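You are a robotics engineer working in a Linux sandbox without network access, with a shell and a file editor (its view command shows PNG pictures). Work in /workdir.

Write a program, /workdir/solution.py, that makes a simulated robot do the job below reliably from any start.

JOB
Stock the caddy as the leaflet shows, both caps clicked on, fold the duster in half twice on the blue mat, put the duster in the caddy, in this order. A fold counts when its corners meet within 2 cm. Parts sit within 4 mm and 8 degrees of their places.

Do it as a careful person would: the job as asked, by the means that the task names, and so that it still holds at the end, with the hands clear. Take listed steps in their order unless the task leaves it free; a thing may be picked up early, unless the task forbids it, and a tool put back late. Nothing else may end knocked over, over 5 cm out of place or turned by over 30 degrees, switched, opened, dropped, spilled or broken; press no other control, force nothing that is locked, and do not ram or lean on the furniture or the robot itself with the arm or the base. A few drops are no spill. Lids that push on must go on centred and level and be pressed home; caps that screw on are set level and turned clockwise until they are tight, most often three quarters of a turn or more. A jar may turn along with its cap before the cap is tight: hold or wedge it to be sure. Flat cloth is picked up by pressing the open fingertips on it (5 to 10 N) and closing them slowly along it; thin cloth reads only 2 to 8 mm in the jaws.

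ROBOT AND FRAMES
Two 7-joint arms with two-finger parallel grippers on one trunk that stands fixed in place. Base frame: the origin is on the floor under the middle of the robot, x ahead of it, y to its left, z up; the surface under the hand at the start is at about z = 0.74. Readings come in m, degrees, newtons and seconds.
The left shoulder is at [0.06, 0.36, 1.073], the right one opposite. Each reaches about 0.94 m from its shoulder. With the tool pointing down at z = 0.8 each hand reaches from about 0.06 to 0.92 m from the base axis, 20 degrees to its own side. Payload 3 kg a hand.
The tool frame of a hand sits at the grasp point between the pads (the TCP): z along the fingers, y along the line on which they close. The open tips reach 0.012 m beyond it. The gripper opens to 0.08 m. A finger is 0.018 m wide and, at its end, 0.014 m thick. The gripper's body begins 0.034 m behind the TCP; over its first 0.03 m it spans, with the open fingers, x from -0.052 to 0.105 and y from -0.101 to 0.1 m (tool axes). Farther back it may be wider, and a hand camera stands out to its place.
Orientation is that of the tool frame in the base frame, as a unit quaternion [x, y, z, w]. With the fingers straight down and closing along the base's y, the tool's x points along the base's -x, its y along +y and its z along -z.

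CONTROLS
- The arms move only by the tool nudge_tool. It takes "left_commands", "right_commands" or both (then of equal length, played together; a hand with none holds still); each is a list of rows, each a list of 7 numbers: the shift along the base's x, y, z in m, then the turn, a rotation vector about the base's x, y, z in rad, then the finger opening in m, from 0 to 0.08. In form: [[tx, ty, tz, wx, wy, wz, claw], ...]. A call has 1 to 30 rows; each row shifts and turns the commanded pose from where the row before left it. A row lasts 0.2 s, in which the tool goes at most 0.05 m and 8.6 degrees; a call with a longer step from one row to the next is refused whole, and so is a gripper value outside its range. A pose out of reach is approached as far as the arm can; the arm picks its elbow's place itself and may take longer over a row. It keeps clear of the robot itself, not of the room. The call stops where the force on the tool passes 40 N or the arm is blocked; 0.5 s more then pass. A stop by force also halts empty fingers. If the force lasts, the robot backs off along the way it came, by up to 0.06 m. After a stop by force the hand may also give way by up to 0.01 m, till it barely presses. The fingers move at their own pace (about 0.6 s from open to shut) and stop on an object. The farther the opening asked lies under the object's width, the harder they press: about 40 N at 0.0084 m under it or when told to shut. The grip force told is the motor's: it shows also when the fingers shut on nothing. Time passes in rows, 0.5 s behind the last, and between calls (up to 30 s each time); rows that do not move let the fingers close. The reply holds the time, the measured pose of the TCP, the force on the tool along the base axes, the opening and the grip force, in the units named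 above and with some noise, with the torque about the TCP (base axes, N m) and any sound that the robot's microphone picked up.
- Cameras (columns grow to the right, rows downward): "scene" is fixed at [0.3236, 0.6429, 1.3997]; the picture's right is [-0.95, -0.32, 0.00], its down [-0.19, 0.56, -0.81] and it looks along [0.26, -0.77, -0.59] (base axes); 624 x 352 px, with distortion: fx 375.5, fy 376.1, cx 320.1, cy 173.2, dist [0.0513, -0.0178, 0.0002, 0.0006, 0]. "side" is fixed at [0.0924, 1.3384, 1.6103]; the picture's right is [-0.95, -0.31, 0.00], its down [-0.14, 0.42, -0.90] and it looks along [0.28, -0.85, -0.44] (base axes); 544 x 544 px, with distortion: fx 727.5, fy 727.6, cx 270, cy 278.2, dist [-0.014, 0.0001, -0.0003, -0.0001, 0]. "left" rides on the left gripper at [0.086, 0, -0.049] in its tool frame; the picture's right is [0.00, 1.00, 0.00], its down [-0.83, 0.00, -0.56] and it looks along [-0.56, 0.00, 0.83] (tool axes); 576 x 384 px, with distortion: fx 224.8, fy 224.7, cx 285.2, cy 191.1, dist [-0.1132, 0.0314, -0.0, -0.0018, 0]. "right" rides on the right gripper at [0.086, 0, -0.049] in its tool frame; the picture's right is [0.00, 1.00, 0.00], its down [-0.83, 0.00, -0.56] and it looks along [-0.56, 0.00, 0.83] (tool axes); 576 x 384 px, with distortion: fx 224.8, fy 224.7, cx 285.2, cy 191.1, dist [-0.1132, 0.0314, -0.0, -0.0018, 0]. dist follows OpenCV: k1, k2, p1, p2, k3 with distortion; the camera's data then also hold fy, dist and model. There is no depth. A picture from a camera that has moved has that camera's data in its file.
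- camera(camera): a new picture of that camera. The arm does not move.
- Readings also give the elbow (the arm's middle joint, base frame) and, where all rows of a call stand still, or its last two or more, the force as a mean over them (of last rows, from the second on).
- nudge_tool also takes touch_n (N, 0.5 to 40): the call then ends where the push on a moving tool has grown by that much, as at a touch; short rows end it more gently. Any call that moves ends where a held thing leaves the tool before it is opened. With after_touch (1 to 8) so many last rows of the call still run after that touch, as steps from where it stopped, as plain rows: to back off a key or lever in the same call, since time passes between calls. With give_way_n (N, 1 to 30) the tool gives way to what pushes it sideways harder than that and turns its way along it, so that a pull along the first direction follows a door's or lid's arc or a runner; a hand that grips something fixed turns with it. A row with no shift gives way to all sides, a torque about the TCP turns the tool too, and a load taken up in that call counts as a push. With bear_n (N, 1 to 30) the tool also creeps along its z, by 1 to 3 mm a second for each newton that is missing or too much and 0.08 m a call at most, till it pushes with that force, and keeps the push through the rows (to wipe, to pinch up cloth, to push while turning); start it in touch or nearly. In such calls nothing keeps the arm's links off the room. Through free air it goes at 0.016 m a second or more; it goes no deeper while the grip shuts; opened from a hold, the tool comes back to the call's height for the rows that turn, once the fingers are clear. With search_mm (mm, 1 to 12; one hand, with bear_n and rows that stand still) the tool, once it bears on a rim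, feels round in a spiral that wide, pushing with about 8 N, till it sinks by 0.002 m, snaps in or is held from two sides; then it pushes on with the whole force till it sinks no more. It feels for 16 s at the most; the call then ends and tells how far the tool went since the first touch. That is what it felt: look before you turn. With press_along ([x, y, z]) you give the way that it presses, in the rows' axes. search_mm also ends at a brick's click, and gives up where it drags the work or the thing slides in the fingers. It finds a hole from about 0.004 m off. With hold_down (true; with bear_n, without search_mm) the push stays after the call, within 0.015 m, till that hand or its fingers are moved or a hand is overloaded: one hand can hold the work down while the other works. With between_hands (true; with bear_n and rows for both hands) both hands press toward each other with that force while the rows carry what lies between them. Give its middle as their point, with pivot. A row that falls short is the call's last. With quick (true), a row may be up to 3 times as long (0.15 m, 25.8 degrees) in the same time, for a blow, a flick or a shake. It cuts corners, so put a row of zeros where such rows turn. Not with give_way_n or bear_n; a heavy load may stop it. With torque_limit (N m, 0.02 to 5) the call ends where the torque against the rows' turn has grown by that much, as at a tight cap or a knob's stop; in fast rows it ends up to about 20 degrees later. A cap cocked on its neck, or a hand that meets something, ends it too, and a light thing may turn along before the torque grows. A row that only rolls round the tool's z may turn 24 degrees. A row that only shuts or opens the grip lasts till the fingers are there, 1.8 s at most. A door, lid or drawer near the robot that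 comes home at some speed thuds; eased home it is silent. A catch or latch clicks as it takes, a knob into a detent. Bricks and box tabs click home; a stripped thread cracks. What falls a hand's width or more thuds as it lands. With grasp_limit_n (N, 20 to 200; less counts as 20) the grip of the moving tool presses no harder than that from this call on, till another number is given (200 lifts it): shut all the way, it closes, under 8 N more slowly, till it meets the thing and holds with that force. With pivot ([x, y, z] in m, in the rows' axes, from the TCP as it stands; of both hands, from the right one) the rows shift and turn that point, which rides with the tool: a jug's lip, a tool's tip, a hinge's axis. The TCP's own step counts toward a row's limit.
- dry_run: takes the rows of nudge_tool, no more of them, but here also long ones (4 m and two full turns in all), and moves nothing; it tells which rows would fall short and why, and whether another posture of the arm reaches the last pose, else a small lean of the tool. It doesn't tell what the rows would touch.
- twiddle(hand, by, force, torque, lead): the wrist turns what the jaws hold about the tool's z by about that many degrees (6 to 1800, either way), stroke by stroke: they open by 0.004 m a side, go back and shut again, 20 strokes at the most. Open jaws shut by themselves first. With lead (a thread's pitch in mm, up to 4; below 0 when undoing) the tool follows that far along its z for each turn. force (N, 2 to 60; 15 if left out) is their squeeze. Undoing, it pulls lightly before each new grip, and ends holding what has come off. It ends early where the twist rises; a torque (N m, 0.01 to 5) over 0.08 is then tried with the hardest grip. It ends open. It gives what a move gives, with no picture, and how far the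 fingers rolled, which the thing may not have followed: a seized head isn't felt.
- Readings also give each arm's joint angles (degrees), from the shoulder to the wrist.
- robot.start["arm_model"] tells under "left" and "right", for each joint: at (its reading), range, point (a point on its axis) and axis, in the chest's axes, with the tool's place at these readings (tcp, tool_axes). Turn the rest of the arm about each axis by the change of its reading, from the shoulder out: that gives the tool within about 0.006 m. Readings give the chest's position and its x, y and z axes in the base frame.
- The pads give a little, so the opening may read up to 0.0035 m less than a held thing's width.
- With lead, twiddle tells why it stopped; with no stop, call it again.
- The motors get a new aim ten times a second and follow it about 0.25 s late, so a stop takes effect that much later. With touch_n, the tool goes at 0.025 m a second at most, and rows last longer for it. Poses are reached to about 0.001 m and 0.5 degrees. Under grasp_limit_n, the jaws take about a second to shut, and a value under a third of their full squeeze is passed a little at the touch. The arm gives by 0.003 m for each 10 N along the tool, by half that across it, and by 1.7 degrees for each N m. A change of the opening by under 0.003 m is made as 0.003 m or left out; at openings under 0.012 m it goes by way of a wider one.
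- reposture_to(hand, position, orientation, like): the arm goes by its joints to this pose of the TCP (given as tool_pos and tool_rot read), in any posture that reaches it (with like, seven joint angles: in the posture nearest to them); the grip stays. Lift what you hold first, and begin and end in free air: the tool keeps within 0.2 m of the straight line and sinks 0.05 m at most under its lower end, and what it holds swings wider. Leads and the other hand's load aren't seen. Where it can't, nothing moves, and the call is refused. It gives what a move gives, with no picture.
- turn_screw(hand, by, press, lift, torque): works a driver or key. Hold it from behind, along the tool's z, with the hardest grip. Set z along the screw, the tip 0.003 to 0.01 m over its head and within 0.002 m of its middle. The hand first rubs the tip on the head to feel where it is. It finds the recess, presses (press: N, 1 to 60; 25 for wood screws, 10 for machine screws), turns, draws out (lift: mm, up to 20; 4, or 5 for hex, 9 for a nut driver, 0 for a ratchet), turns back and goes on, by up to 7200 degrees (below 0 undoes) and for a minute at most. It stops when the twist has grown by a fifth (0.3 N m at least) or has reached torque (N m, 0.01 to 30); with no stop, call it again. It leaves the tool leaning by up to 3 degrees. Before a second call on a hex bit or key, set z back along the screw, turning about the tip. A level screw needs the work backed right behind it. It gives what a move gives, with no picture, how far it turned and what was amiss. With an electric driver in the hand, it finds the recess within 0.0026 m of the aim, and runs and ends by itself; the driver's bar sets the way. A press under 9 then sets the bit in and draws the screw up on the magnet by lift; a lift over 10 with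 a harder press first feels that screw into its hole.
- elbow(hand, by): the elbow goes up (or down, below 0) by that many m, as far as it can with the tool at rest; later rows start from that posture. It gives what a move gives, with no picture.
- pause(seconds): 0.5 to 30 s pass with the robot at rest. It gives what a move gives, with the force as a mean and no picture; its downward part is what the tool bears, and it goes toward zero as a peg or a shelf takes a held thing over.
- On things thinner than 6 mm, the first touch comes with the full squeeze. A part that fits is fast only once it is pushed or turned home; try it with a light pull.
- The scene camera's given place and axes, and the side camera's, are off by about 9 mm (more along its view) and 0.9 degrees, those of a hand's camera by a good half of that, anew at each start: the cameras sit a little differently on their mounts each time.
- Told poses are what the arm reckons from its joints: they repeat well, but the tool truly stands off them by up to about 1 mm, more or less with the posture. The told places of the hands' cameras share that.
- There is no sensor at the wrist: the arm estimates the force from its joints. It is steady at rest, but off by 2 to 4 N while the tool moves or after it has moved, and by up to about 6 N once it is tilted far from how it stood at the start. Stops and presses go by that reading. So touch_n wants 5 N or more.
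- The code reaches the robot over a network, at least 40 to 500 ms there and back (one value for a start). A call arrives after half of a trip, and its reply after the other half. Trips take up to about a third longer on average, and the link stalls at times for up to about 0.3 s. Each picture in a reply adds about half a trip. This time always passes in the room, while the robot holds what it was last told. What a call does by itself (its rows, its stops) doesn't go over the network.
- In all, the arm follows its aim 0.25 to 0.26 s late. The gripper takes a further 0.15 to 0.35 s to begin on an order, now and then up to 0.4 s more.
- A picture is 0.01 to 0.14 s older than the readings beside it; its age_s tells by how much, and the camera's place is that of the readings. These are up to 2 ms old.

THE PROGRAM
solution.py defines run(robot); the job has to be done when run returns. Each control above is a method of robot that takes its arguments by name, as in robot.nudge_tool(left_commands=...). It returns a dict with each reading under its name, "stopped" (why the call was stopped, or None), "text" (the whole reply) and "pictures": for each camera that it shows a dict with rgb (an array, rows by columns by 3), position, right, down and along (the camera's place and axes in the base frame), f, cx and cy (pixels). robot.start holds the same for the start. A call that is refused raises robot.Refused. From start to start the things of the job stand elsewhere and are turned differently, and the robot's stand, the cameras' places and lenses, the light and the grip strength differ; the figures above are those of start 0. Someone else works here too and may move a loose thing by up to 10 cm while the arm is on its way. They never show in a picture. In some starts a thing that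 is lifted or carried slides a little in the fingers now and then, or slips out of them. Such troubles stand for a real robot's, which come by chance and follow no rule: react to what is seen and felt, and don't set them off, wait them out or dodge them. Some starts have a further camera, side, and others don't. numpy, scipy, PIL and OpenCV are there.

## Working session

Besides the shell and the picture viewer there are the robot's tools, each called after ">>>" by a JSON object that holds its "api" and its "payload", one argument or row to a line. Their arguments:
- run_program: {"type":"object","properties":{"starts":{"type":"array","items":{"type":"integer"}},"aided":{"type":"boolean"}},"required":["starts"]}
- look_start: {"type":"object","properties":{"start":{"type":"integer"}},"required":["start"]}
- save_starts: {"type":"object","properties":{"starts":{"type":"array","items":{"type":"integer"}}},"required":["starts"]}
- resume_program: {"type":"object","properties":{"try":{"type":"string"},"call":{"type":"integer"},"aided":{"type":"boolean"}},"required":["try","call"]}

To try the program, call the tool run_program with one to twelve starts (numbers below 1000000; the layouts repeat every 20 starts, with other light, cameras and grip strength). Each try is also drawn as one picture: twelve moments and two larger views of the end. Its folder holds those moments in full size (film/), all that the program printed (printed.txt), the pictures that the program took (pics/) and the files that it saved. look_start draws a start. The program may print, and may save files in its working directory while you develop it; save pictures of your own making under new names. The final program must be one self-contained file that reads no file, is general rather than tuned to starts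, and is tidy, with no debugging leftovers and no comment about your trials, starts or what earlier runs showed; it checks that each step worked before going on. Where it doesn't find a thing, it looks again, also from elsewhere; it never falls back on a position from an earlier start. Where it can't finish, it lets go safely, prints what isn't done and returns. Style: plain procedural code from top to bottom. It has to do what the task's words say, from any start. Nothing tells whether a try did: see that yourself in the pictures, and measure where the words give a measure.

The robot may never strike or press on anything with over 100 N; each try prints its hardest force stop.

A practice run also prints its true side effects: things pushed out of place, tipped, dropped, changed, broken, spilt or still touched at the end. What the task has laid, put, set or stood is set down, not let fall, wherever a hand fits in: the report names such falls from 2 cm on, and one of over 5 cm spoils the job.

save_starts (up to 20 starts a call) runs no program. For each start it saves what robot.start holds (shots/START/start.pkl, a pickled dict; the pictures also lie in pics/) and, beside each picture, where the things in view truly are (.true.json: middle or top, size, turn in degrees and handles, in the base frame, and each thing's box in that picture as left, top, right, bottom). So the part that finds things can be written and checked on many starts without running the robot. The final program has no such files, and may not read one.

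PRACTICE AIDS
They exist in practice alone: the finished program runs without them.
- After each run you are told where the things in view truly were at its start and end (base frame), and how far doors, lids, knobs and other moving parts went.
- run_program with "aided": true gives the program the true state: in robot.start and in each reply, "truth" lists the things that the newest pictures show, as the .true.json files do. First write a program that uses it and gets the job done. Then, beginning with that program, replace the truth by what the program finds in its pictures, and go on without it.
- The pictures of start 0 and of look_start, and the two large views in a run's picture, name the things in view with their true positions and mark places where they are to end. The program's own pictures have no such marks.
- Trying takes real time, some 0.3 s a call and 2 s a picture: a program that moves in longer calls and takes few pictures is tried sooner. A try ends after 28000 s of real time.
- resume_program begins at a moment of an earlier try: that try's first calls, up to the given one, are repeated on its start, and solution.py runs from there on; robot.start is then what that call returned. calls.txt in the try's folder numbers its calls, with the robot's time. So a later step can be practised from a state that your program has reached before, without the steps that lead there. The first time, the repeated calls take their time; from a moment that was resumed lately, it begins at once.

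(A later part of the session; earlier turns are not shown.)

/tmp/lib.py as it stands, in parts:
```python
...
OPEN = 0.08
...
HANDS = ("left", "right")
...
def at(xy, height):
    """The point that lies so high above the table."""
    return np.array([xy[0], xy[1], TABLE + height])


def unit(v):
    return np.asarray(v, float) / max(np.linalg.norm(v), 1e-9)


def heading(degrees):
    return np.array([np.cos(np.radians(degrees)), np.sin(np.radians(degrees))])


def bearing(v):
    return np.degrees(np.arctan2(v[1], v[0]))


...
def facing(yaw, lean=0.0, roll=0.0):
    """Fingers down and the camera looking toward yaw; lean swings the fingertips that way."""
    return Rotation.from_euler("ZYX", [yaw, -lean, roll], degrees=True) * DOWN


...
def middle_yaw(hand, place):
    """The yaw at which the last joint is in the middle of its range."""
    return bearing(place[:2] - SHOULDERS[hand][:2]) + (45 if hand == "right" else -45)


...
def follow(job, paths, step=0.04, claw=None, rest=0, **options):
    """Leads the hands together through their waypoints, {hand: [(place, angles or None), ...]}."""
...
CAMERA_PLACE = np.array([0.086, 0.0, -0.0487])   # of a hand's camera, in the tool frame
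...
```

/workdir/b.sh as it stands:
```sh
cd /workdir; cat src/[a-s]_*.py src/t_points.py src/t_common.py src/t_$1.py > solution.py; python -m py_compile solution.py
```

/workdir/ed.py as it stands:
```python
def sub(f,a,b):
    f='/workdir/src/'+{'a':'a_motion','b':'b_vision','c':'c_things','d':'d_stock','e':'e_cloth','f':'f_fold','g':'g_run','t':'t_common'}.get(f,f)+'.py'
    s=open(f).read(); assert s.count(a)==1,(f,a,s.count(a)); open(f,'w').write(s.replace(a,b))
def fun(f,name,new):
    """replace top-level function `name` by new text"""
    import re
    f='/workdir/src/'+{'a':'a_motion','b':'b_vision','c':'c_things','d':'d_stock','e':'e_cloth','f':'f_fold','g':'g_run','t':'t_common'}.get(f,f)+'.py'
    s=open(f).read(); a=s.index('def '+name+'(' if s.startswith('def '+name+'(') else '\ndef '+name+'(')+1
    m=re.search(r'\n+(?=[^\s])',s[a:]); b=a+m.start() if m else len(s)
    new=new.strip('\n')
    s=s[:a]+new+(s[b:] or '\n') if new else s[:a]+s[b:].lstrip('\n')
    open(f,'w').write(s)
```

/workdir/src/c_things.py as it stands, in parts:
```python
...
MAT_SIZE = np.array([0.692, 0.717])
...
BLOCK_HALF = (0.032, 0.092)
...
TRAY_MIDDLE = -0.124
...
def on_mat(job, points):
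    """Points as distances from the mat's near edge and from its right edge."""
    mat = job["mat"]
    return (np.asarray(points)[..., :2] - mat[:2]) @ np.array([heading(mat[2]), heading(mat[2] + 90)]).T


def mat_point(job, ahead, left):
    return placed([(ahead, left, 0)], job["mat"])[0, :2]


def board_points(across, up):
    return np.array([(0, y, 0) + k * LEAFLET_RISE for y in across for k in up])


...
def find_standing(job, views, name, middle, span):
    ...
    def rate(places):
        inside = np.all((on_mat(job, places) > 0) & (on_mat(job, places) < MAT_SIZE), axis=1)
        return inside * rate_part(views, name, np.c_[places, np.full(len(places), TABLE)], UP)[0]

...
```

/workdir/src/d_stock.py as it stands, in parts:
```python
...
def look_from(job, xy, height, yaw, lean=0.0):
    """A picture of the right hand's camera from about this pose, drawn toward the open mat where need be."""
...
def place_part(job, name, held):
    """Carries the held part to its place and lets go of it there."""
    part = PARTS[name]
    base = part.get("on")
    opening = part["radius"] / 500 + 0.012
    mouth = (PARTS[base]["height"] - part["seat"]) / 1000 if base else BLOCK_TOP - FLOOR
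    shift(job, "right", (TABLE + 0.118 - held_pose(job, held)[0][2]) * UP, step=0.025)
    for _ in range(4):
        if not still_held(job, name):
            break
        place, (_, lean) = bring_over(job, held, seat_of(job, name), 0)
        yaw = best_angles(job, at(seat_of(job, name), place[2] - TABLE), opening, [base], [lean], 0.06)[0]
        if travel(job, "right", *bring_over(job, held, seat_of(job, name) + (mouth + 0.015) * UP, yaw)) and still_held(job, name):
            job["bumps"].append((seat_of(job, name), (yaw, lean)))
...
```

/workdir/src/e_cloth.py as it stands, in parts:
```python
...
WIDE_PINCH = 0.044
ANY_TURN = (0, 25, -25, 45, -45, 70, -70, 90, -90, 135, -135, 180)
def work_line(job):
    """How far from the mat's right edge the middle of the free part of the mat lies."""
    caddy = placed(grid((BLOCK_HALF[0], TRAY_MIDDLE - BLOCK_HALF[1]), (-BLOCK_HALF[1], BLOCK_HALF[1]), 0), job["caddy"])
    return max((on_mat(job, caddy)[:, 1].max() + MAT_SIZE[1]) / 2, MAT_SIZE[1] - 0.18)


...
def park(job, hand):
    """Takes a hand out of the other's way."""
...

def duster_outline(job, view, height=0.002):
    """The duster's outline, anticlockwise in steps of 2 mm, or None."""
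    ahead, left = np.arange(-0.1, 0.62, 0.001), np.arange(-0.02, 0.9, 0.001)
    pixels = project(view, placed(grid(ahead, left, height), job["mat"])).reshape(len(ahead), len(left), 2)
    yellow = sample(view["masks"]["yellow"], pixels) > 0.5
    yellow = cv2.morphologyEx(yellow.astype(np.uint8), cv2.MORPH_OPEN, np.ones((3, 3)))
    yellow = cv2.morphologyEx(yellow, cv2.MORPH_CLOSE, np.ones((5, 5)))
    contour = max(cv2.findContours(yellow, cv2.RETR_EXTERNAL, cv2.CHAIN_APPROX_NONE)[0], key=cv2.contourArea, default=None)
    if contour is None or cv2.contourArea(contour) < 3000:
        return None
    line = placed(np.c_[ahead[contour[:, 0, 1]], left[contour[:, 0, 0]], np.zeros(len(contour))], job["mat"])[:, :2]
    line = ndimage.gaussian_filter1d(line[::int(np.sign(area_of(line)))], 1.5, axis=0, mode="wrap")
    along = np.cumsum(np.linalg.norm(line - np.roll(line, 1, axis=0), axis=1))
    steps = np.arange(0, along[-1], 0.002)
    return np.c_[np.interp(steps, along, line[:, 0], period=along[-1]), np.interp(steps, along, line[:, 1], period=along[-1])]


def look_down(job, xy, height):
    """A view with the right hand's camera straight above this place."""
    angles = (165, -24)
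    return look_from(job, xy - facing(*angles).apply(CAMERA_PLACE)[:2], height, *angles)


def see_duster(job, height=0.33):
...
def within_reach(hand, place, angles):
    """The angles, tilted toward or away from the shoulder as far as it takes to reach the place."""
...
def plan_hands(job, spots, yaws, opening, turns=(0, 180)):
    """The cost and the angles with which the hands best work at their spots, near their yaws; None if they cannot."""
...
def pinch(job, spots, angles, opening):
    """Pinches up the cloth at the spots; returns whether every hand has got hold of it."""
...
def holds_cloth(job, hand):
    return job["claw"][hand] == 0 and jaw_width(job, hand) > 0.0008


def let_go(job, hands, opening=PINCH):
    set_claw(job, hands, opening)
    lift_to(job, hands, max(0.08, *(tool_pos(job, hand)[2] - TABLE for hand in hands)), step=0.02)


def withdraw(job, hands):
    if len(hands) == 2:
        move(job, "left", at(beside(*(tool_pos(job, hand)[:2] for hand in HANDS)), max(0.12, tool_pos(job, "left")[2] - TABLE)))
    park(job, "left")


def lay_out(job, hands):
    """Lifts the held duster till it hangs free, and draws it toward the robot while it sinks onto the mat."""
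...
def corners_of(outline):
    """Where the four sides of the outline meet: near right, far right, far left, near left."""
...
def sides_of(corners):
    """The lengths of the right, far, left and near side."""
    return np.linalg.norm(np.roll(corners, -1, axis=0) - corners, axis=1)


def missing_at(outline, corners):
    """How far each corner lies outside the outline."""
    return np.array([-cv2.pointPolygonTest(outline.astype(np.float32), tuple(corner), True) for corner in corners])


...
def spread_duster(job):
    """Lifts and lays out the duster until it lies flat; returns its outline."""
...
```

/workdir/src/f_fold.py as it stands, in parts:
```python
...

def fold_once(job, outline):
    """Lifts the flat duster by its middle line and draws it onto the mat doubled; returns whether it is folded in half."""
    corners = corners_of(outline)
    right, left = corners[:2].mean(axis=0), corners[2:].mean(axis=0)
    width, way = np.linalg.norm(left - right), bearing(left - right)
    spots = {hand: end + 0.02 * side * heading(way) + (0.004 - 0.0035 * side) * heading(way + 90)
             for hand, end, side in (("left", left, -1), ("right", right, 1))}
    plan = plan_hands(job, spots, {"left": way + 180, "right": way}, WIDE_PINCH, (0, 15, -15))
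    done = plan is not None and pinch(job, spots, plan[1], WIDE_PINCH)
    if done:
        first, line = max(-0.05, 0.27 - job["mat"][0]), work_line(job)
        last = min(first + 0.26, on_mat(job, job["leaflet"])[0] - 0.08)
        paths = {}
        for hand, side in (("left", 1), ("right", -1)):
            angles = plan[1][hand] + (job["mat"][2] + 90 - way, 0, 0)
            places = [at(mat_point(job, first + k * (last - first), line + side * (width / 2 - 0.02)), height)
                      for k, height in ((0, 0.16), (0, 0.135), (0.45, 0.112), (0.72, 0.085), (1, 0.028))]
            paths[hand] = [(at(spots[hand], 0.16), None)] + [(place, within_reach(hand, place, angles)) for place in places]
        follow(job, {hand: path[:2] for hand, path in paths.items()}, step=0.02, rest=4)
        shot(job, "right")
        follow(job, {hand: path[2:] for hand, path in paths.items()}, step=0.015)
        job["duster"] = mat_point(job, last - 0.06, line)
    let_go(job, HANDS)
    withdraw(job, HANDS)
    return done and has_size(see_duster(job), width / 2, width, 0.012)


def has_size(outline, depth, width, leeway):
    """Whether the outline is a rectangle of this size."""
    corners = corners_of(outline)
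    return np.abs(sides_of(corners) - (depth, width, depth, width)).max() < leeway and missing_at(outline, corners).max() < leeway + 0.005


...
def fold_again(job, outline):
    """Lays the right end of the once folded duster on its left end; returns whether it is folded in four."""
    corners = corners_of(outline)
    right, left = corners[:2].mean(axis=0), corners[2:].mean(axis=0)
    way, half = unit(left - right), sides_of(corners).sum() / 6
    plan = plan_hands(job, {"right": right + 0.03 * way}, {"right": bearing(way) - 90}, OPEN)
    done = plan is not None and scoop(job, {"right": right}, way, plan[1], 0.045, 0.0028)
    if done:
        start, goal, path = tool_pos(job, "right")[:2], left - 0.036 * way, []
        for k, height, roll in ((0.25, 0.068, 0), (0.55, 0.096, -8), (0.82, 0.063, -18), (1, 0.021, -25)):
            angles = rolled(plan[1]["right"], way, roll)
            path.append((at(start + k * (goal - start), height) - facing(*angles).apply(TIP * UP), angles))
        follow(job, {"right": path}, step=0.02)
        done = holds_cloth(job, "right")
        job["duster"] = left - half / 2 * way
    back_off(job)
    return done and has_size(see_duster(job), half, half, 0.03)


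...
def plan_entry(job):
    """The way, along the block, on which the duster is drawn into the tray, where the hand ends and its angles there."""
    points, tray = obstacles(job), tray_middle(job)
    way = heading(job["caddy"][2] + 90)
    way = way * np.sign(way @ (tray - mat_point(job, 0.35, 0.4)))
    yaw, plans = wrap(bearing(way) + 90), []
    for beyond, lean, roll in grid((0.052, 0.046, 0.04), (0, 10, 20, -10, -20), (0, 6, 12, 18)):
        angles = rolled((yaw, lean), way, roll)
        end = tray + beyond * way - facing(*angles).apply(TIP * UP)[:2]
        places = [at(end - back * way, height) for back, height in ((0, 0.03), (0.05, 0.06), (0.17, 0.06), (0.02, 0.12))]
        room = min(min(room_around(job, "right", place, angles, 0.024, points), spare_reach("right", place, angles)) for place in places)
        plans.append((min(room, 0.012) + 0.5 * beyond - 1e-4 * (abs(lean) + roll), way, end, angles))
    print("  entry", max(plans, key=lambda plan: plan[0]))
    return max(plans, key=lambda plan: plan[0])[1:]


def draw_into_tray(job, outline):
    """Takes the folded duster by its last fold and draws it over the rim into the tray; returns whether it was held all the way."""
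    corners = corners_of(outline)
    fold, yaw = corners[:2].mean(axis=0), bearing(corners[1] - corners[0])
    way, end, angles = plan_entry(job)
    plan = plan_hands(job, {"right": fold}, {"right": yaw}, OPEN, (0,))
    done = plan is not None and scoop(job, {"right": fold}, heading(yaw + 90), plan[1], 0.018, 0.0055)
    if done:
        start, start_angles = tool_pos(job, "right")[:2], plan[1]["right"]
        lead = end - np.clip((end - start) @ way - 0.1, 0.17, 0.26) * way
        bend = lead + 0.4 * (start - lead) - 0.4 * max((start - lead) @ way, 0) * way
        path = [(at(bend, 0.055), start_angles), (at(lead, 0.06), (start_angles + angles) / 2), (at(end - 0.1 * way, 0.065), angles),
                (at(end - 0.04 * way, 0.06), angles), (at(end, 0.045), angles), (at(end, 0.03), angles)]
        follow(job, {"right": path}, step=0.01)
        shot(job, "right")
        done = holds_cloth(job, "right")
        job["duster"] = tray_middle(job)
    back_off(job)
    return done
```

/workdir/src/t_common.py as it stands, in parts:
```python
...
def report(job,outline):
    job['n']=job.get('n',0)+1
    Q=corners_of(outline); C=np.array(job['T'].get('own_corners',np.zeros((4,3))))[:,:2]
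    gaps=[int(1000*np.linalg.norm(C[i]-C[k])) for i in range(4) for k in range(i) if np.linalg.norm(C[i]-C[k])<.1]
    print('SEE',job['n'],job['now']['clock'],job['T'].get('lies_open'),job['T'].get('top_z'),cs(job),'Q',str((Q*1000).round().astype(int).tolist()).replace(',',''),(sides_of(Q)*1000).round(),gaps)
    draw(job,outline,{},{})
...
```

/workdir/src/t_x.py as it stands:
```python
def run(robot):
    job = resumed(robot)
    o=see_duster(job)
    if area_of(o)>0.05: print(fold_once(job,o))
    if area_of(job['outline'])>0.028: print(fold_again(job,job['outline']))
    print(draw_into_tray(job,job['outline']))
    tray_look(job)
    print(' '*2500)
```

```bash
cd /workdir
python - <<'E'
from ed import *
fun('e','look_down','''
def look_down(job, xy, height):
    """A view with the right hand's camera straight above this place."""
    yaw = min(165, middle_yaw("right", xy) + 110)
    return look_from(job, xy - facing(yaw, -24).apply(CAMERA_PLACE)[:2], height, yaw, -24)
''')
fun('e','see_duster','''
def see_duster(job, level=0.002):
    """The duster's outline, which lies so high, as seen from above it."""
    park(job, "left")
    for _ in range(5):
        job["claw"]["right"] = OPEN
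        view = look_down(job, job["duster"], 0.33)
        outline = duster_outline(job, view, level)
        if outline is None:
            job["duster"] = mat_point(job, 0.2, 0.6 if on_mat(job, job["duster"])[1] < 0.4 else 0.25)
            continue
        aim, job["duster"] = job["duster"], (outline.min(axis=0) + outline.max(axis=0)) / 2
        if np.linalg.norm(job["duster"] - aim) < 0.06:
            job["view"] = view; report(job, outline)  # dev
            return outline
    raise RuntimeError("the duster was not found")
''')
sub('e','def duster_outline(job, view, height=0.002)','def duster_outline(job, view, height)')
fun('f','fold_once','''
def fold_once(job, outline):
    """Lifts the flat duster by its middle line and draws it onto the mat doubled; returns whether it was held all the way."""
    corners = corners_of(outline)
    across, along = corners[2:].sum(axis=0) - corners[:2].sum(axis=0), corners[1:3].sum(axis=0) - corners[::3].sum(axis=0)
    # The fold is set a little askew, which makes up for what the outer layer loses round the second fold.
    way, half = 0.45 * bearing(across) + 0.55 * (bearing(along) + 90) + 0.9, np.linalg.norm(across) / 4 - 0.02
    sides = {"left": 1, "right": -1}
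    spots = {hand: corners.mean(axis=0) + side * half * heading(way) + 0.004 * heading(way + 90) for hand, side in sides.items()}
    plan = plan_hands(job, spots, {"left": way + 180, "right": way}, WIDE_PINCH, (0, 15, -15))
    done = plan is not None and pinch(job, spots, plan[1], WIDE_PINCH)
    if done:
        first, line = max(-0.05, 0.27 - job["mat"][0]), work_line(job)
        last = min(first + 0.26, on_mat(job, job["leaflet"])[0] - 0.08)
        paths = {}
        for hand, side in sides.items():
            angles = plan[1][hand] + (job["mat"][2] + 90 - way, 0, 0)
            places = [at(mat_point(job, first + k * (last - first), line + side * half), height)
                      for k, height in ((0, 0.16), (0, 0.135), (0.45, 0.112), (0.72, 0.085), (1, 0.028))]
            paths[hand] = [(at(spots[hand], 0.16), None)] + [(place, within_reach(hand, place, angles)) for place in places]
        follow(job, {hand: path[:2] for hand, path in paths.items()}, step=0.02, rest=4)
        follow(job, {hand: path[2:] for hand, path in paths.items()}, step=0.015)
        done = all(holds_cloth(job, hand) for hand in HANDS)
        job["duster"] = mat_point(job, last - 0.06, line)
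    let_go(job, HANDS)
    withdraw(job, HANDS)
    return done
''')
fun('f','has_size','''
def misfit(outline, depth, width):
    """How far the outline is from a rectangle of this size."""
    corners = corners_of(outline)
    return max(np.abs(sides_of(corners) - (depth, width, depth, width)).max(), missing_at(outline, corners).max() - 0.005)
''')
sub('f','''    return done and has_size(see_duster(job), half, half, 0.03)''','    return done')
sub('f','returns whether it is folded in four','returns whether it was held all the way')
sub('f','way, half = unit(left - right), sides_of(corners).sum() / 6','way = unit(left - right)')
sub('f','left - half / 2 * way','left + (right - left) / 4')
sub('f','plan[1], 0.018, 0.0055)','plan[1], 0.024, 0.0055)')
sub('f','(0.052, 0.046, 0.04)','(0.048, 0.043, 0.038)')
sub('d','opening = part["radius"] / 500 + 0.012\n    mouth','opening = part["radius"] / 500 + (0.03 if base else 0.012)\n    mouth')
sub('c','''        inside = np.all((on_mat(job, places) > 0) & (on_mat(job, places) < MAT_SIZE), axis=1)''','''        inside = np.all((on_mat(job, places) > 0) & (on_mat(job, places) < MAT_SIZE), axis=1) & ~over_caddy(job, places)''')
sub('c','''def board_points(''','''def in_caddy(job, points):
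    """Points in the caddy's frame."""
    caddy = job["caddy"]
    return (np.asarray(points)[..., :2] - caddy[:2]) @ np.array([heading(caddy[2]), heading(caddy[2] + 90)]).T


def over_caddy(job, points):
    return np.all(np.abs(in_caddy(job, points) + (BLOCK_HALF[1], 0)) < (-TRAY_MIDDLE, BLOCK_HALF[1]), axis=-1)


def board_points(''')
open('src/f_fold.py','a').write('''

def fetch_back(job):
    """Takes the duster off the caddy and lays it on the mat."""
    plan = plan_hands(job, {"right": job["duster"]}, {"right": job["caddy"][2]}, WIDE_PINCH, ANY_TURN)
    if plan and pinch(job, {"right": job["duster"]}, plan[1], WIDE_PINCH):
        lay_out(job, ["right"])
    let_go(job, ["right"])
''')
fun('t','tray_look','''
def close_ups(job,o):
    c=corners_of(o); y=bearing(c[1]-c[0]); y=round(y/45)*45 if 0 else y; out={}
    for k,dy in enumerate((0,-45,-90)):
        yaw=y+dy
        if abs(yaw-middle_yaw('right',c[3]))>140: yaw+=360
        if abs(yaw-middle_yaw('right',c[3]))>140: continue
        v=look_from(job,c[3]+0.025*heading(yaw),0.075,yaw)
        out.update({f'rgb{k}':job['rgb'],f'place{k}':v['place'],f'axes{k}':v['axes'],'lens':v['lens'],'dist':v['dist']})
    np.savez_compressed(f"close{job['n']:02d}.npz",outline=o,corners=np.array(job['T'].get('own_corners',[])),**out)
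''')
fun('t','cloth','''
def cloth(job,tries=4,need=2):
    for _ in range(tries):
        if over_caddy(job,job['duster']): fetch_back(job)
        if not fold_once(job,spread_duster(job)): continue
        o=see_duster(job); m=misfit(o,0.136,0.276); print('FOLD1',round(m,3))
        if m>0.014 or not fold_again(job,o): continue
        o=see_duster(job); m=misfit(o,0.137,0.139); print('FOLD2',round(m,3)); close_ups(job,o)
        if m>0.02: continue
        for k in range(3):
            ok=draw_into_tray(job,o); o=see_duster(job,0.006 if ok else 0.002)
            if ok or over_caddy(job,job['duster']): break
        print('TRAY',ok,round(misfit(o,0.137,0.139),3),(np.abs(in_caddy(job,o)-(TRAY_MIDDLE,0)).max(0)*1000).round()); close_ups(job,o)
        need-=1
        if need<=0 or job['now']['clock']>1300: break
    print('END')
''')
E
sh b.sh all
```

```text
(no output)
```

>>> {"api": "run_program", "payload": {
  "starts": [25,38,51,82,90,34,24,33],
  "aided": true
}}

```text
start 25: the program ran to its end; ended at 1490 s after 557 calls; force stops 1, the hardest at 40 N; side effects: none; picture: runs/052_start25/film.png
truly, at the start (base frame, m): screen spray middle [0.819, -0.482, 0.788], turned -98.0 degrees; swab tube middle [0.695, -0.198, 0.775], turned 139.0 degrees; dusting brush middle [0.663, -0.335, 0.777], turned 90.0 degrees; key cleaner middle [0.749, -0.282, 0.78], turned -85.0 degrees; spray cap middle [0.652, -0.29, 0.753], turned -135.0 degrees; tube cap middle [0.475, -0.269, 0.748], turned -12.0 degrees; duster middle [0.547, -0.052, 0.767], its own corners [[0.5, -0.048, 0.742], [0.496, -0.127, 0.741], [0.484, -0.119, 0.741], [0.578, 0.054, 0.741]], 18% lying open; blue mat top [0.747, -0.207, 0.74], turned -90.0 degrees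; caddy top [0.561, -0.468, 0.744], turned -89.0 degrees; keyboard middle [0.29, -0.758, 1.044], turned -180.0 degrees; caddy leaflet middle [0.876, -0.169, 0.873], turned -90.0 degrees; postal box lid flap middle [0.602, 0.25, 0.741], turned to 0.0 degrees (shut 90.0, open 0.0); caddy middle [0.593, -0.468, 0.752], turned -89.0 degrees
truly, at the end (base frame, m): screen spray middle [0.684, -0.4, 0.792], turned -101.0 degrees; swab tube middle [0.685, -0.451, 0.779], turned 139.0 degrees; dusting brush middle [0.686, -0.498, 0.781], turned -27.0 degrees; key cleaner middle [0.686, -0.539, 0.784], turned -2.0 degrees; spray cap middle [0.684, -0.4, 0.831], turned -139.0 degrees; tube cap middle [0.685, -0.451, 0.815], turned -2.0 degrees; duster middle [0.537, -0.012, 0.744], its own corners [[0.499, -0.141, 0.755], [0.503, 0.076, 0.742], [0.638, 0.143, 0.748], [0.655, -0.109, 0.751]], 76% lying open; blue mat top [0.747, -0.207, 0.74], turned -90.0 degrees; caddy top [0.561, -0.468, 0.744], turned -89.0 degrees; postal box right lid wing middle [0.49, 0.344, 0.741], turned to 0.0 degrees (shut 90.0, open 0.0); postal box right back ear middle [0.48, 0.45, 0.741], turned to 0.0 degrees (shut 90.0, open 0.0); postal box lid middle [0.602, 0.347, 0.741], turned to 0.0 degrees (shut 90.0, open 0.0); postal box back wall middle [0.602, 0.449, 0.741], turned to -0.0 degrees (shut 90.0, open 0.0); postal box right side middle [0.48, 0.557, 0.741], turned to 0.0 degrees (shut 90.0, open 0.0); postal box lid flap middle [0.602, 0.25, 0.741], turned to 0.0 degrees (shut 90.0, open 0.0); postal box middle [0.602, 0.557, 0.741], turned -180.0 degrees
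truly, parts that move: postal box lid flap turns from 90 (shut) to 0 (open) degrees: 0 at the start, 0 to 0 on the way, 0 at the end; postal box right lid wing turns from 90 (shut) to 0 (open) degrees: 0 at the start, 0 to 0 on the way, 0 at the end; postal box right back ear turns from 90 (shut) to 0 (open) degrees: 0 at the start, 0 to 0 on the way, 0 at the end; postal box lid turns from 90 (shut) to 0 (open) degrees: 0 at the start, 0 to 0 on the way, 0 at the end; postal box back wall turns from 90 (shut) to 0 (open) degrees: -0 at the start, -0 to -0 on the way, -0 at the end; postal box right side turns from 90 (shut) to 0 (open) degrees: 0 at the start, 0 to 0 on the way, 0 at the end; postal box left lid wing turns from 90 (shut) to 0 (open) degrees: 0 at the start, 0 to 0 on the way, 0 at the end; postal box left back ear turns from 90 (shut) to 0 (open) degrees: 0 at the start, 0 to 0 on the way, 0 at the end

start 38: the program ran to its end; ended at 932 s after 339 calls; force stops 4, the hardest at 40 N; side effects: none; picture: runs/052_start38/film.png
truly, at the start (base frame, m): screen spray middle [0.743, -0.264, 0.788], turned -170.0 degrees; swab tube middle [0.763, -0.448, 0.775], turned -108.0 degrees; dusting brush middle [0.591, -0.168, 0.777], turned -122.0 degrees; key cleaner middle [0.696, -0.283, 0.78], turned -97.0 degrees; spray cap middle [0.721, -0.21, 0.753], turned 160.0 degrees; tube cap middle [0.647, -0.293, 0.748], turned 89.0 degrees; duster middle [0.587, -0.079, 0.761], its own corners [[0.547, -0.099, 0.741], [0.617, -0.145, 0.741], [0.564, -0.131, 0.805], [0.614, 0.044, 0.742]], 21% lying open; blue mat top [0.697, -0.207, 0.74], turned -90.0 degrees; caddy top [0.506, -0.36, 0.744], turned 178.0 degrees; caddy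 middle [0.505, -0.392, 0.752], turned 178.0 degrees; postal box lid flap middle [0.552, 0.25, 0.741], turned to 0.0 degrees (shut 90.0, open 0.0); keyboard middle [0.24, -0.758, 1.044], turned -180.0 degrees; caddy leaflet middle [0.89, -0.178, 0.873], turned -90.0 degrees; postal box left lid wing middle [0.664, 0.344, 0.741], turned to 0.0 degrees (shut 90.0, open 0.0)
truly, at the end (base frame, m): screen spray middle [0.567, -0.486, 0.792], turned -164.0 degrees; swab tube middle [0.518, -0.484, 0.779], turned -109.0 degrees; dusting brush middle [0.471, -0.483, 0.781], turned -61.0 degrees; key cleaner middle [0.429, -0.481, 0.784], turned -95.0 degrees; spray cap middle [0.567, -0.486, 0.831], turned 163.0 degrees; tube cap middle [0.518, -0.484, 0.815], turned 45.0 degrees; duster middle [0.519, -0.037, 0.744], its own corners [[0.408, 0.06, 0.741], [0.63, 0.058, 0.766], [0.652, -0.175, 0.742], [0.392, -0.14, 0.741]], 85% lying open; blue mat top [0.697, -0.207, 0.74], turned -90.0 degrees; caddy top [0.506, -0.36, 0.744], turned 178.0 degrees; postal box right lid wing middle [0.44, 0.344, 0.741], turned to 0.0 degrees (shut 90.0, open 0.0); postal box right back ear middle [0.43, 0.45, 0.741], turned to 0.0 degrees (shut 90.0, open 0.0); caddy middle [0.505, -0.392, 0.752], turned 178.0 degrees; postal box lid middle [0.552, 0.347, 0.741], turned to 0.0 degrees (shut 90.0, open 0.0); postal box back wall middle [0.552, 0.449, 0.741], turned to -0.0 degrees (shut 90.0, open 0.0); postal box lid flap middle [0.552, 0.25, 0.741], turned to 0.0 degrees (shut 90.0, open 0.0); postal box right side middle [0.43, 0.557, 0.741], turned to 0.0 degrees (shut 90.0, open 0.0)
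truly, parts that move: postal box lid flap turns from 90 (shut) to 0 (open) degrees: 0 at the start, 0 to 0 on the way, 0 at the end; postal box left lid wing turns from 90 (shut) to 0 (open) degrees: 0 at the start, 0 to 0 on the way, 0 at the end; postal box right lid wing turns from 90 (shut) to 0 (open) degrees: 0 at the start, 0 to 0 on the way, 0 at the end; postal box right back ear turns from 90 (shut) to 0 (open) degrees: 0 at the start, 0 to 0 on the way, 0 at the end; postal box lid turns from 90 (shut) to 0 (open) degrees: 0 at the start, 0 to 0 on the way, 0 at the end; postal box back wall turns from 90 (shut) to 0 (open) degrees: -0 at the start, -0 to -0 on the way, -0 at the end; postal box right side turns from 90 (shut) to 0 (open) degrees: 0 at the start, 0 to 0 on the way, 0 at the end; tool box lid turns from 0 (shut) to 105 (open) degrees: -0 at the start, -0 to -0 on the way, -0 at the end

start 51: the program ran to its end; ended at 829 s after 342 calls; force stops 6, the hardest at 40 N; side effects: none; picture: runs/052_start51/film.png
truly, at the start (base frame, m): screen spray middle [0.737, -0.382, 0.788], turned 149.0 degrees; swab tube middle [0.5, -0.222, 0.775], turned 146.0 degrees; dusting brush middle [0.561, -0.242, 0.777], turned -60.0 degrees; key cleaner middle [0.438, -0.23, 0.78], turned -52.0 degrees; spray cap middle [0.357, -0.205, 0.753], turned 171.0 degrees; tube cap middle [0.45, -0.145, 0.748], turned 136.0 degrees; duster middle [0.385, -0.012, 0.762], its own corners [[0.339, -0.019, 0.741], [0.392, -0.098, 0.741], [0.33, -0.057, 0.783], [0.477, 0.069, 0.743]], 19% lying open; blue mat top [0.547, -0.157, 0.74], turned -90.0 degrees; caddy top [0.342, -0.386, 0.744], turned -90.0 degrees; caddy middle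 [0.374, -0.386, 0.752], turned -90.0 degrees; caddy leaflet middle [0.746, -0.123, 0.873], turned -90.0 degrees; keyboard middle [0.09, -0.708, 1.044], turned -180.0 degrees
truly, at the end (base frame, m): swab tube middle [0.466, -0.37, 0.779], turned 155.0 degrees; dusting brush middle [0.466, -0.417, 0.781], turned 173.0 degrees; key cleaner middle [0.466, -0.457, 0.784], turned -69.0 degrees; spray cap middle [0.467, -0.32, 0.831], turned 170.0 degrees; tube cap middle [0.466, -0.37, 0.815], turned 89.0 degrees; duster middle [0.439, 0.028, 0.742], its own corners [[0.556, 0.181, 0.747], [0.297, 0.143, 0.741], [0.318, -0.12, 0.75], [0.586, -0.086, 0.741]], 96% lying open; blue mat top [0.547, -0.157, 0.74], turned -90.0 degrees; caddy top [0.342, -0.385, 0.744], turned -90.0 degrees; postal box lid middle [0.402, 0.397, 0.741], turned to 0.0 degrees (shut 90.0, open 0.0); postal box left lid wing middle [0.514, 0.394, 0.741], turned to 0.0 degrees (shut 90.0, open 0.0); postal box back wall middle [0.402, 0.499, 0.741], turned to -0.0 degrees (shut 90.0, open 0.0); postal box left back ear middle [0.524, 0.5, 0.741], turned to 0.0 degrees (shut 90.0, open 0.0); caddy middle [0.374, -0.385, 0.752], turned -90.0 degrees; postal box lid flap middle [0.402, 0.3, 0.741], turned to 0.0 degrees (shut 90.0, open 0.0); postal box right lid wing middle [0.29, 0.394, 0.741], turned to 0.0 degrees (shut 90.0, open 0.0); postal box right back ear middle [0.28, 0.5, 0.741], turned to 0.0 degrees (shut 90.0, open 0.0)
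truly, parts that move: postal box lid flap turns from 90 (shut) to 0 (open) degrees: 0 at the start, 0 to 0 on the way, 0 at the end; postal box lid turns from 90 (shut) to 0 (open) degrees: 0 at the start, 0 to 0 on the way, 0 at the end; postal box left lid wing turns from 90 (shut) to 0 (open) degrees: 0 at the start, 0 to 0 on the way, 0 at the end; postal box right lid wing turns from 90 (shut) to 0 (open) degrees: 0 at the start, 0 to 0 on the way, 0 at the end; postal box back wall turns from 90 (shut) to 0 (open) degrees: -0 at the start, -0 to -0 on the way, -0 at the end; postal box left back ear turns from 90 (shut) to 0 (open) degrees: 0 at the start, 0 to 0 on the way, 0 at the end; postal box right back ear turns from 90 (shut) to 0 (open) degrees: 0 at the start, 0 to 0 on the way, 0 at the end

start 82: the program ran to its end; ended at 921 s after 383 calls; force stops 0; side effects: none; picture: runs/052_start82/film.png
truly, at the start (base frame, m): screen spray middle [0.645, -0.112, 0.788], turned -2.0 degrees; swab tube middle [0.859, -0.442, 0.775], turned -165.0 degrees; dusting brush middle [0.79, -0.149, 0.777], turned -145.0 degrees; key cleaner middle [0.836, -0.268, 0.78], turned -106.0 degrees; spray cap middle [0.564, -0.124, 0.753], turned -67.0 degrees; tube cap middle [0.682, -0.165, 0.748], turned -146.0 degrees; duster middle [0.65, 0.013, 0.765], its own corners [[0.609, 0.004, 0.741], [0.631, -0.064, 0.741], [0.585, -0.053, 0.741], [0.716, 0.047, 0.741]], 18% lying open; blue mat top [0.847, -0.157, 0.74], turned -90.0 degrees; caddy top [0.631, -0.347, 0.744], turned -130.0 degrees; postal box lid flap middle [0.702, 0.3, 0.741], turned to 0.0 degrees (shut 90.0, open 0.0); postal box right lid wing middle [0.59, 0.394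, 0.741], turned to 0.0 degrees (shut 90.0, open 0.0); postal box lid middle [0.702, 0.397, 0.741], turned to 0.0 degrees (shut 90.0, open 0.0); caddy middle [0.655, -0.368, 0.752], turned -130.0 degrees; postal box left lid wing middle [0.814, 0.394, 0.741], turned to 0.0 degrees (shut 90.0, open 0.0); postal box back wall middle [0.702, 0.499, 0.741], turned to -0.0 degrees (shut 90.0, open 0.0); postal box right back ear middle [0.58, 0.5, 0.741], turned to 0.0 degrees (shut 90.0, open 0.0)
truly, at the end (base frame, m): screen spray middle [0.769, -0.376, 0.792], turned -12.0 degrees; swab tube middle [0.736, -0.415, 0.779], turned -126.0 degrees; dusting brush middle [0.706, -0.45, 0.781], turned -155.0 degrees; key cleaner middle [0.679, -0.483, 0.784], turned 123.0 degrees; spray cap middle [0.769, -0.376, 0.831], turned -107.0 degrees; tube cap middle [0.736, -0.415, 0.815], turned -146.0 degrees; duster middle [0.636, -0.335, 0.749], its own corners [[0.633, -0.25, 0.764], [0.636, -0.241, 0.747], [0.637, -0.24, 0.745], [0.619, -0.272, 0.751]], 27% lying open; blue mat top [0.847, -0.157, 0.74], turned -90.0 degrees; caddy top [0.631, -0.347, 0.744], turned -130.0 degrees; caddy middle [0.655, -0.368, 0.752], turned -130.0 degrees; postal box right lid wing middle [0.59, 0.394, 0.741], turned to 0.0 degrees (shut 90.0, open 0.0); postal box right back ear middle [0.58, 0.5, 0.741], turned to 0.0 degrees (shut 90.0, open 0.0); postal box right side middle [0.58, 0.607, 0.741], turned to 0.0 degrees (shut 90.0, open 0.0); postal box lid middle [0.702, 0.397, 0.741], turned to 0.0 degrees (shut 90.0, open 0.0); postal box back wall middle [0.702, 0.499, 0.741], turned to -0.0 degrees (shut 90.0, open 0.0); caddy leaflet middle [1.004, -0.067, 0.873], turned -100.0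 degrees
truly, parts that move: postal box lid flap turns from 90 (shut) to 0 (open) degrees: 0 at the start, 0 to 0 on the way, 0 at the end; postal box right lid wing turns from 90 (shut) to 0 (open) degrees: 0 at the start, 0 to 0 on the way, 0 at the end; postal box lid turns from 90 (shut) to 0 (open) degrees: 0 at the start, 0 to 0 on the way, 0 at the end; postal box left lid wing turns from 90 (shut) to 0 (open) degrees: 0 at the start, 0 to 0 on the way, 0 at the end; postal box back wall turns from 90 (shut) to 0 (open) degrees: -0 at the start, -0 to -0 on the way, -0 at the end; postal box right back ear turns from 90 (shut) to 0 (open) degrees: 0 at the start, 0 to 0 on the way, 0 at the end; tool box lid turns from 0 (shut) to 105 (open) degrees: -0 at the start, -0 to -0 on the way, -0 at the end; postal box right side turns from 90 (shut) to 0 (open) degrees: 0 at the start, 0 to 0 on the way, 0 at the end

start 90: the program ran to its end; ended at 1091 s after 452 calls; force stops 0; side effects: none; picture: runs/052_start90/film.png
truly, at the start (base frame, m): screen spray middle [0.81, -0.245, 0.788], turned 131.0 degrees; swab tube middle [0.861, -0.35, 0.775], turned -166.0 degrees; dusting brush middle [0.53, -0.099, 0.777], turned -66.0 degrees; key cleaner middle [0.77, -0.356, 0.78], turned -123.0 degrees; spray cap middle [0.778, -0.185, 0.753], turned -50.0 degrees; tube cap middle [0.596, -0.171, 0.748], turned 161.0 degrees; duster middle [0.604, -0.04, 0.76], its own corners [[0.568, -0.051, 0.741], [0.624, -0.114, 0.741], [0.566, -0.116, 0.792], [0.665, 0.08, 0.742]], 25% lying open; blue mat top [0.797, -0.158, 0.74], turned -90.0 degrees; caddy top [0.632, -0.313, 0.744], turned 173.0 degrees; caddy middle [0.628, -0.345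, 0.752], turned 173.0 degrees; postal box lid flap middle [0.652, 0.3, 0.741], turned to 0.0 degrees (shut 90.0, open 0.0); postal box lid middle [0.652, 0.397, 0.741], turned to 0.0 degrees (shut 90.0, open 0.0); postal box right lid wing middle [0.54, 0.394, 0.741], turned to 0.0 degrees (shut 90.0, open 0.0); postal box left lid wing middle [0.764, 0.394, 0.741], turned to 0.0 degrees (shut 90.0, open 0.0); keyboard middle [0.34, -0.708, 1.044], turned 180.0 degrees; caddy leaflet middle [0.965, -0.081, 0.873], turned -90.0 degrees
truly, at the end (base frame, m): screen spray middle [0.684, -0.445, 0.792], turned 122.0 degrees; swab tube middle [0.633, -0.438, 0.779], turned 156.0 degrees; dusting brush middle [0.588, -0.433, 0.781], turned -43.0 degrees; key cleaner middle [0.547, -0.428, 0.784], turned -124.0 degrees; spray cap middle [0.684, -0.445, 0.831], turned -48.0 degrees; tube cap middle [0.633, -0.438, 0.815], turned 29.0 degrees; duster middle [0.616, 0.002, 0.743], its own corners [[0.512, 0.156, 0.754], [0.519, -0.106, 0.765], [0.723, -0.154, 0.748], [0.767, 0.117, 0.741]], 89% lying open; blue mat top [0.797, -0.158, 0.74], turned -90.0 degrees; caddy top [0.632, -0.313, 0.744], turned 173.0 degrees; postal box right lid wing middle [0.54, 0.394, 0.741], turned to 0.0 degrees (shut 90.0, open 0.0); caddy middle [0.629, -0.345, 0.752], turned 173.0 degrees; postal box right back ear middle [0.53, 0.5, 0.741], turned to 0.0 degrees (shut 90.0, open 0.0); postal box right side middle [0.53, 0.607, 0.741], turned to 0.0 degrees (shut 90.0, open 0.0); postal box lid middle [0.652, 0.397, 0.741], turned to 0.0 degrees (shut 90.0, open 0.0); postal box back wall middle [0.652, 0.499, 0.741], turned to -0.0 degrees (shut 90.0, open 0.0); postal box lid flap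 middle [0.652, 0.3, 0.741], turned to 0.0 degrees (shut 90.0, open 0.0)
truly, parts that move: postal box lid flap turns from 90 (shut) to 0 (open) degrees: 0 at the start, 0 to 0 on the way, 0 at the end; postal box lid turns from 90 (shut) to 0 (open) degrees: 0 at the start, 0 to 0 on the way, 0 at the end; postal box right lid wing turns from 90 (shut) to 0 (open) degrees: 0 at the start, 0 to 0 on the way, 0 at the end; postal box left lid wing turns from 90 (shut) to 0 (open) degrees: 0 at the start, 0 to 0 on the way, 0 at the end; postal box right back ear turns from 90 (shut) to 0 (open) degrees: 0 at the start, 0 to 0 on the way, 0 at the end; tool box lid turns from 0 (shut) to 105 (open) degrees: -0 at the start, -0 to -0 on the way, -0 at the end; postal box right side turns from 90 (shut) to 0 (open) degrees: 0 at the start, 0 to 0 on the way, 0 at the end; postal box back wall turns from 90 (shut) to 0 (open) degrees: -0 at the start, -0 to -0 on the way, -0 at the end

start 34: the program ran to its end; ended at 1278 s after 487 calls; force stops 0; side effects: none; picture: runs/052_start34/film.png
truly, at the start (base frame, m): screen spray middle [0.881, -0.48, 0.788], turned -41.0 degrees; swab tube middle [0.788, -0.363, 0.775], turned 90.0 degrees; dusting brush middle [0.678, -0.147, 0.777], turned -46.0 degrees; key cleaner middle [0.766, -0.323, 0.78], turned -81.0 degrees; spray cap middle [0.728, -0.246, 0.753], turned -173.0 degrees; tube cap middle [0.643, -0.257, 0.748], turned 23.0 degrees; duster middle [0.658, -0.018, 0.756], its own corners [[0.614, -0.026, 0.741], [0.667, -0.084, 0.741], [0.71, -0.117, 0.744], [0.706, 0.1, 0.743]], 31% lying open; blue mat top [0.747, -0.207, 0.74], turned -90.0 degrees; caddy top [0.538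, -0.447, 0.744], turned -84.0 degrees; caddy middle [0.57, -0.444, 0.752], turned -84.0 degrees; keyboard middle [0.29, -0.758, 1.044], turned -180.0 degrees; postal box lid flap middle [0.602, 0.25, 0.741], turned to 0.0 degrees (shut 90.0, open 0.0); postal box right lid wing middle [0.49, 0.344, 0.741], turned to 0.0 degrees (shut 90.0, open 0.0)
truly, at the end (base frame, m): screen spray middle [0.655, -0.368, 0.792], turned -41.0 degrees; swab tube middle [0.661, -0.419, 0.779], turned 93.0 degrees; dusting brush middle [0.665, -0.464, 0.781], turned -37.0 degrees; key cleaner middle [0.67, -0.505, 0.784], turned -117.0 degrees; spray cap middle [0.655, -0.368, 0.831], turned -176.0 degrees; tube cap middle [0.661, -0.419, 0.815], turned 160.0 degrees; duster middle [0.571, -0.048, 0.744], its own corners [[0.698, -0.192, 0.741], [0.686, 0.072, 0.764], [0.465, 0.095, 0.741], [0.483, -0.134, 0.742]], 85% lying open; blue mat top [0.747, -0.207, 0.74], turned -90.0 degrees; caddy top [0.538, -0.447, 0.744], turned -84.0 degrees; postal box right lid wing middle [0.49, 0.344, 0.741], turned to 0.0 degrees (shut 90.0, open 0.0); postal box right back ear middle [0.48, 0.45, 0.741], turned to 0.0 degrees (shut 90.0, open 0.0); postal box lid middle [0.602, 0.347, 0.741], turned to 0.0 degrees (shut 90.0, open 0.0); postal box back wall middle [0.602, 0.449, 0.741], turned to -0.0 degrees (shut 90.0, open 0.0); caddy middle [0.57, -0.444, 0.752], turned -84.0 degrees; postal box right side middle [0.48, 0.557, 0.741], turned to 0.0 degrees (shut 90.0, open 0.0); postal box lid flap middle [0.602, 0.25, 0.741], turned to 0.0 degrees (shut 90.0, open 0.0)
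truly, parts that move: postal box lid flap turns from 90 (shut) to 0 (open) degrees: 0 at the start, 0 to 0 on the way, 0 at the end; postal box right lid wing turns from 90 (shut) to 0 (open) degrees: 0 at the start, 0 to 0 on the way, 0 at the end; postal box right back ear turns from 90 (shut) to 0 (open) degrees: 0 at the start, 0 to 0 on the way, 0 at the end; postal box lid turns from 90 (shut) to 0 (open) degrees: 0 at the start, 0 to 0 on the way, 0 at the end; postal box back wall turns from 90 (shut) to 0 (open) degrees: -0 at the start, -0 to -0 on the way, -0 at the end; postal box right side turns from 90 (shut) to 0 (open) degrees: 0 at the start, 0 to 0 on the way, 0 at the end; postal box left lid wing turns from 90 (shut) to 0 (open) degrees: 0 at the start, 0 to 0 on the way, 0 at the end; postal box left back ear turns from 90 (shut) to 0 (open) degrees: 0 at the start, 0 to 0 on the way, 0 at the end

start 24: the program ran to its end; ended at 488 s after 222 calls; force stops 0; side effects: none; picture: runs/052_start24/film.png
truly, at the start (base frame, m): screen spray middle [0.437, -0.24, 0.788], turned 23.0 degrees; swab tube middle [0.598, -0.274, 0.775], turned 95.0 degrees; dusting brush middle [0.524, -0.213, 0.777], turned 43.0 degrees; key cleaner middle [0.531, -0.341, 0.78], turned -100.0 degrees; spray cap middle [0.22, -0.231, 0.753], turned -96.0 degrees; tube cap middle [0.243, -0.134, 0.748], turned 131.0 degrees; duster middle [0.455, 0.002, 0.76], its own corners [[0.42, -0.008, 0.741], [0.476, -0.066, 0.741], [0.437, -0.082, 0.772], [0.509, 0.114, 0.742]], 24% lying open; blue mat top [0.547, -0.157, 0.74], turned -90.0 degrees; caddy top [0.342, -0.386, 0.744], turned -90.0 degrees; caddy middle [0.374, -0.386,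 0.752], turned -90.0 degrees; caddy leaflet middle [0.755, -0.204, 0.873], turned -96.0 degrees
truly, at the end (base frame, m): screen spray middle [0.467, -0.32, 0.792], turned -19.0 degrees; swab tube middle [0.598, -0.274, 0.775], turned 95.0 degrees; dusting brush middle [0.524, -0.213, 0.777], turned 43.0 degrees; key cleaner middle [0.531, -0.341, 0.78], turned -100.0 degrees; spray cap middle [0.22, -0.231, 0.753], turned -96.0 degrees; tube cap middle [0.243, -0.134, 0.748], turned 131.0 degrees; duster middle [0.455, 0.002, 0.76], its own corners [[0.42, -0.008, 0.741], [0.476, -0.066, 0.741], [0.437, -0.082, 0.772], [0.509, 0.114, 0.742]], 24% lying open; blue mat top [0.547, -0.157, 0.74], turned -90.0 degrees; caddy top [0.342, -0.385, 0.744], turned -90.0 degrees; caddy middle [0.374, -0.385, 0.752], turned -90.0 degrees; postal box lid flap middle [0.402, 0.3, 0.741], turned to 0.0 degrees (shut 90.0, open 0.0); postal box lid middle [0.402, 0.397, 0.741], turned to 0.0 degrees (shut 90.0, open 0.0); postal box left lid wing middle [0.514, 0.394, 0.741], turned to 0.0 degrees (shut 90.0, open 0.0); postal box right lid wing middle [0.29, 0.394, 0.741], turned to 0.0 degrees (shut 90.0, open 0.0); postal box back wall middle [0.402, 0.499, 0.741], turned to -0.0 degrees (shut 90.0, open 0.0); postal box left back ear middle [0.524, 0.5, 0.741], turned to 0.0 degrees (shut 90.0, open 0.0)
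truly, parts that move: postal box lid flap turns from 90 (shut) to 0 (open) degrees: 0 at the start, 0 to 0 on the way, 0 at the end; postal box lid turns from 90 (shut) to 0 (open) degrees: 0 at the start, 0 to 0 on the way, 0 at the end; postal box left lid wing turns from 90 (shut) to 0 (open) degrees: 0 at the start, 0 to 0 on the way, 0 at the end; postal box right lid wing turns from 90 (shut) to 0 (open) degrees: 0 at the start, 0 to 0 on the way, 0 at the end; postal box back wall turns from 90 (shut) to 0 (open) degrees: -0 at the start, -0 to -0 on the way, -0 at the end; postal box left back ear turns from 90 (shut) to 0 (open) degrees: 0 at the start, 0 to 0 on the way, 0 at the end

start 33: the program ran to its end; ended at 1494 s after 506 calls; force stops 0; side effects: none; picture: runs/052_start33/film.png
truly, at the start (base frame, m): screen spray middle [0.81, -0.144, 0.788], turned -19.0 degrees; swab tube middle [0.864, -0.22, 0.775], turned -90.0 degrees; dusting brush middle [0.678, -0.231, 0.777], turned 40.0 degrees; key cleaner middle [0.825, -0.323, 0.78], turned -90.0 degrees; spray cap middle [0.745, -0.296, 0.753], turned -104.0 degrees; tube cap middle [0.551, -0.259, 0.748], turned 80.0 degrees; duster middle [0.664, 0.009, 0.759], its own corners [[0.63, -0.017, 0.741], [0.711, -0.041, 0.741], [0.657, -0.063, 0.778], [0.684, 0.063, 0.744]], 19% lying open; blue mat top [0.797, -0.207, 0.74], turned -90.0 degrees; caddy top [0.592, -0.436, 0.744], turned -90.0 degrees; caddy middle [0.624, -0.436, 0.752], turned -90.0 degrees; postal box lid flap middle [0.652, 0.25, 0.741], turned to 0.0 degrees (shut 90.0, open 0.0); keyboard middle [0.34, -0.758, 1.044], turned -180.0 degrees
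truly, at the end (base frame, m): screen spray middle [0.715, -0.369, 0.792], turned -28.0 degrees; swab tube middle [0.716, -0.42, 0.779], turned 27.0 degrees; dusting brush middle [0.716, -0.465, 0.781], turned 49.0 degrees; key cleaner middle [0.717, -0.508, 0.784], turned -90.0 degrees; spray cap middle [0.715, -0.369, 0.831], turned -102.0 degrees; tube cap middle [0.716, -0.42, 0.815], turned 89.0 degrees; duster middle [0.593, -0.432, 0.75], its own corners [[0.533, -0.362, 0.747], [0.533, -0.386, 0.769], [0.541, -0.352, 0.751], [0.531, -0.368, 0.748]], 26% lying open; blue mat top [0.797, -0.207, 0.74], turned -90.0 degrees; caddy top [0.592, -0.436, 0.744], turned -90.0 degrees; caddy middle [0.624, -0.436, 0.752], turned -90.0 degrees; postal box right lid wing middle [0.54, 0.344, 0.741], turned to 0.0 degrees (shut 90.0, open 0.0); postal box right back ear middle [0.53, 0.45, 0.741], turned to 0.0 degrees (shut 90.0, open 0.0); postal box right side middle [0.53, 0.557, 0.741], turned to 0.0 degrees (shut 90.0, open 0.0); postal box lid middle [0.652, 0.347, 0.741], turned to 0.0 degrees (shut 90.0, open 0.0); postal box back wall middle [0.652, 0.449, 0.741], turned to -0.0 degrees (shut 90.0, open 0.0); postal box lid flap middle [0.652, 0.25, 0.741], turned to 0.0 degrees (shut 90.0, open 0.0)
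truly, parts that move: postal box lid flap turns from 90 (shut) to 0 (open) degrees: 0 at the start, 0 to 0 on the way, 0 at the end; postal box right lid wing turns from 90 (shut) to 0 (open) degrees: 0 at the start, 0 to 0 on the way, 0 at the end; postal box right back ear turns from 90 (shut) to 0 (open) degrees: 0 at the start, 0 to 0 on the way, 0 at the end; postal box lid turns from 90 (shut) to 0 (open) degrees: 0 at the start, 0 to 0 on the way, 0 at the end; postal box right side turns from 90 (shut) to 0 (open) degrees: 0 at the start, 0 to 0 on the way, 0 at the end; postal box back wall turns from 90 (shut) to 0 (open) degrees: -0 at the start, -0 to -0 on the way, -0 at the end; postal box left lid wing turns from 90 (shut) to 0 (open) degrees: 0 at the start, 0 to 0 on the way, 0 at the end; postal box left back ear turns from 90 (shut) to 0 (open) degrees: 0 at the start, 0 to 0 on the way, 0 at the end
```

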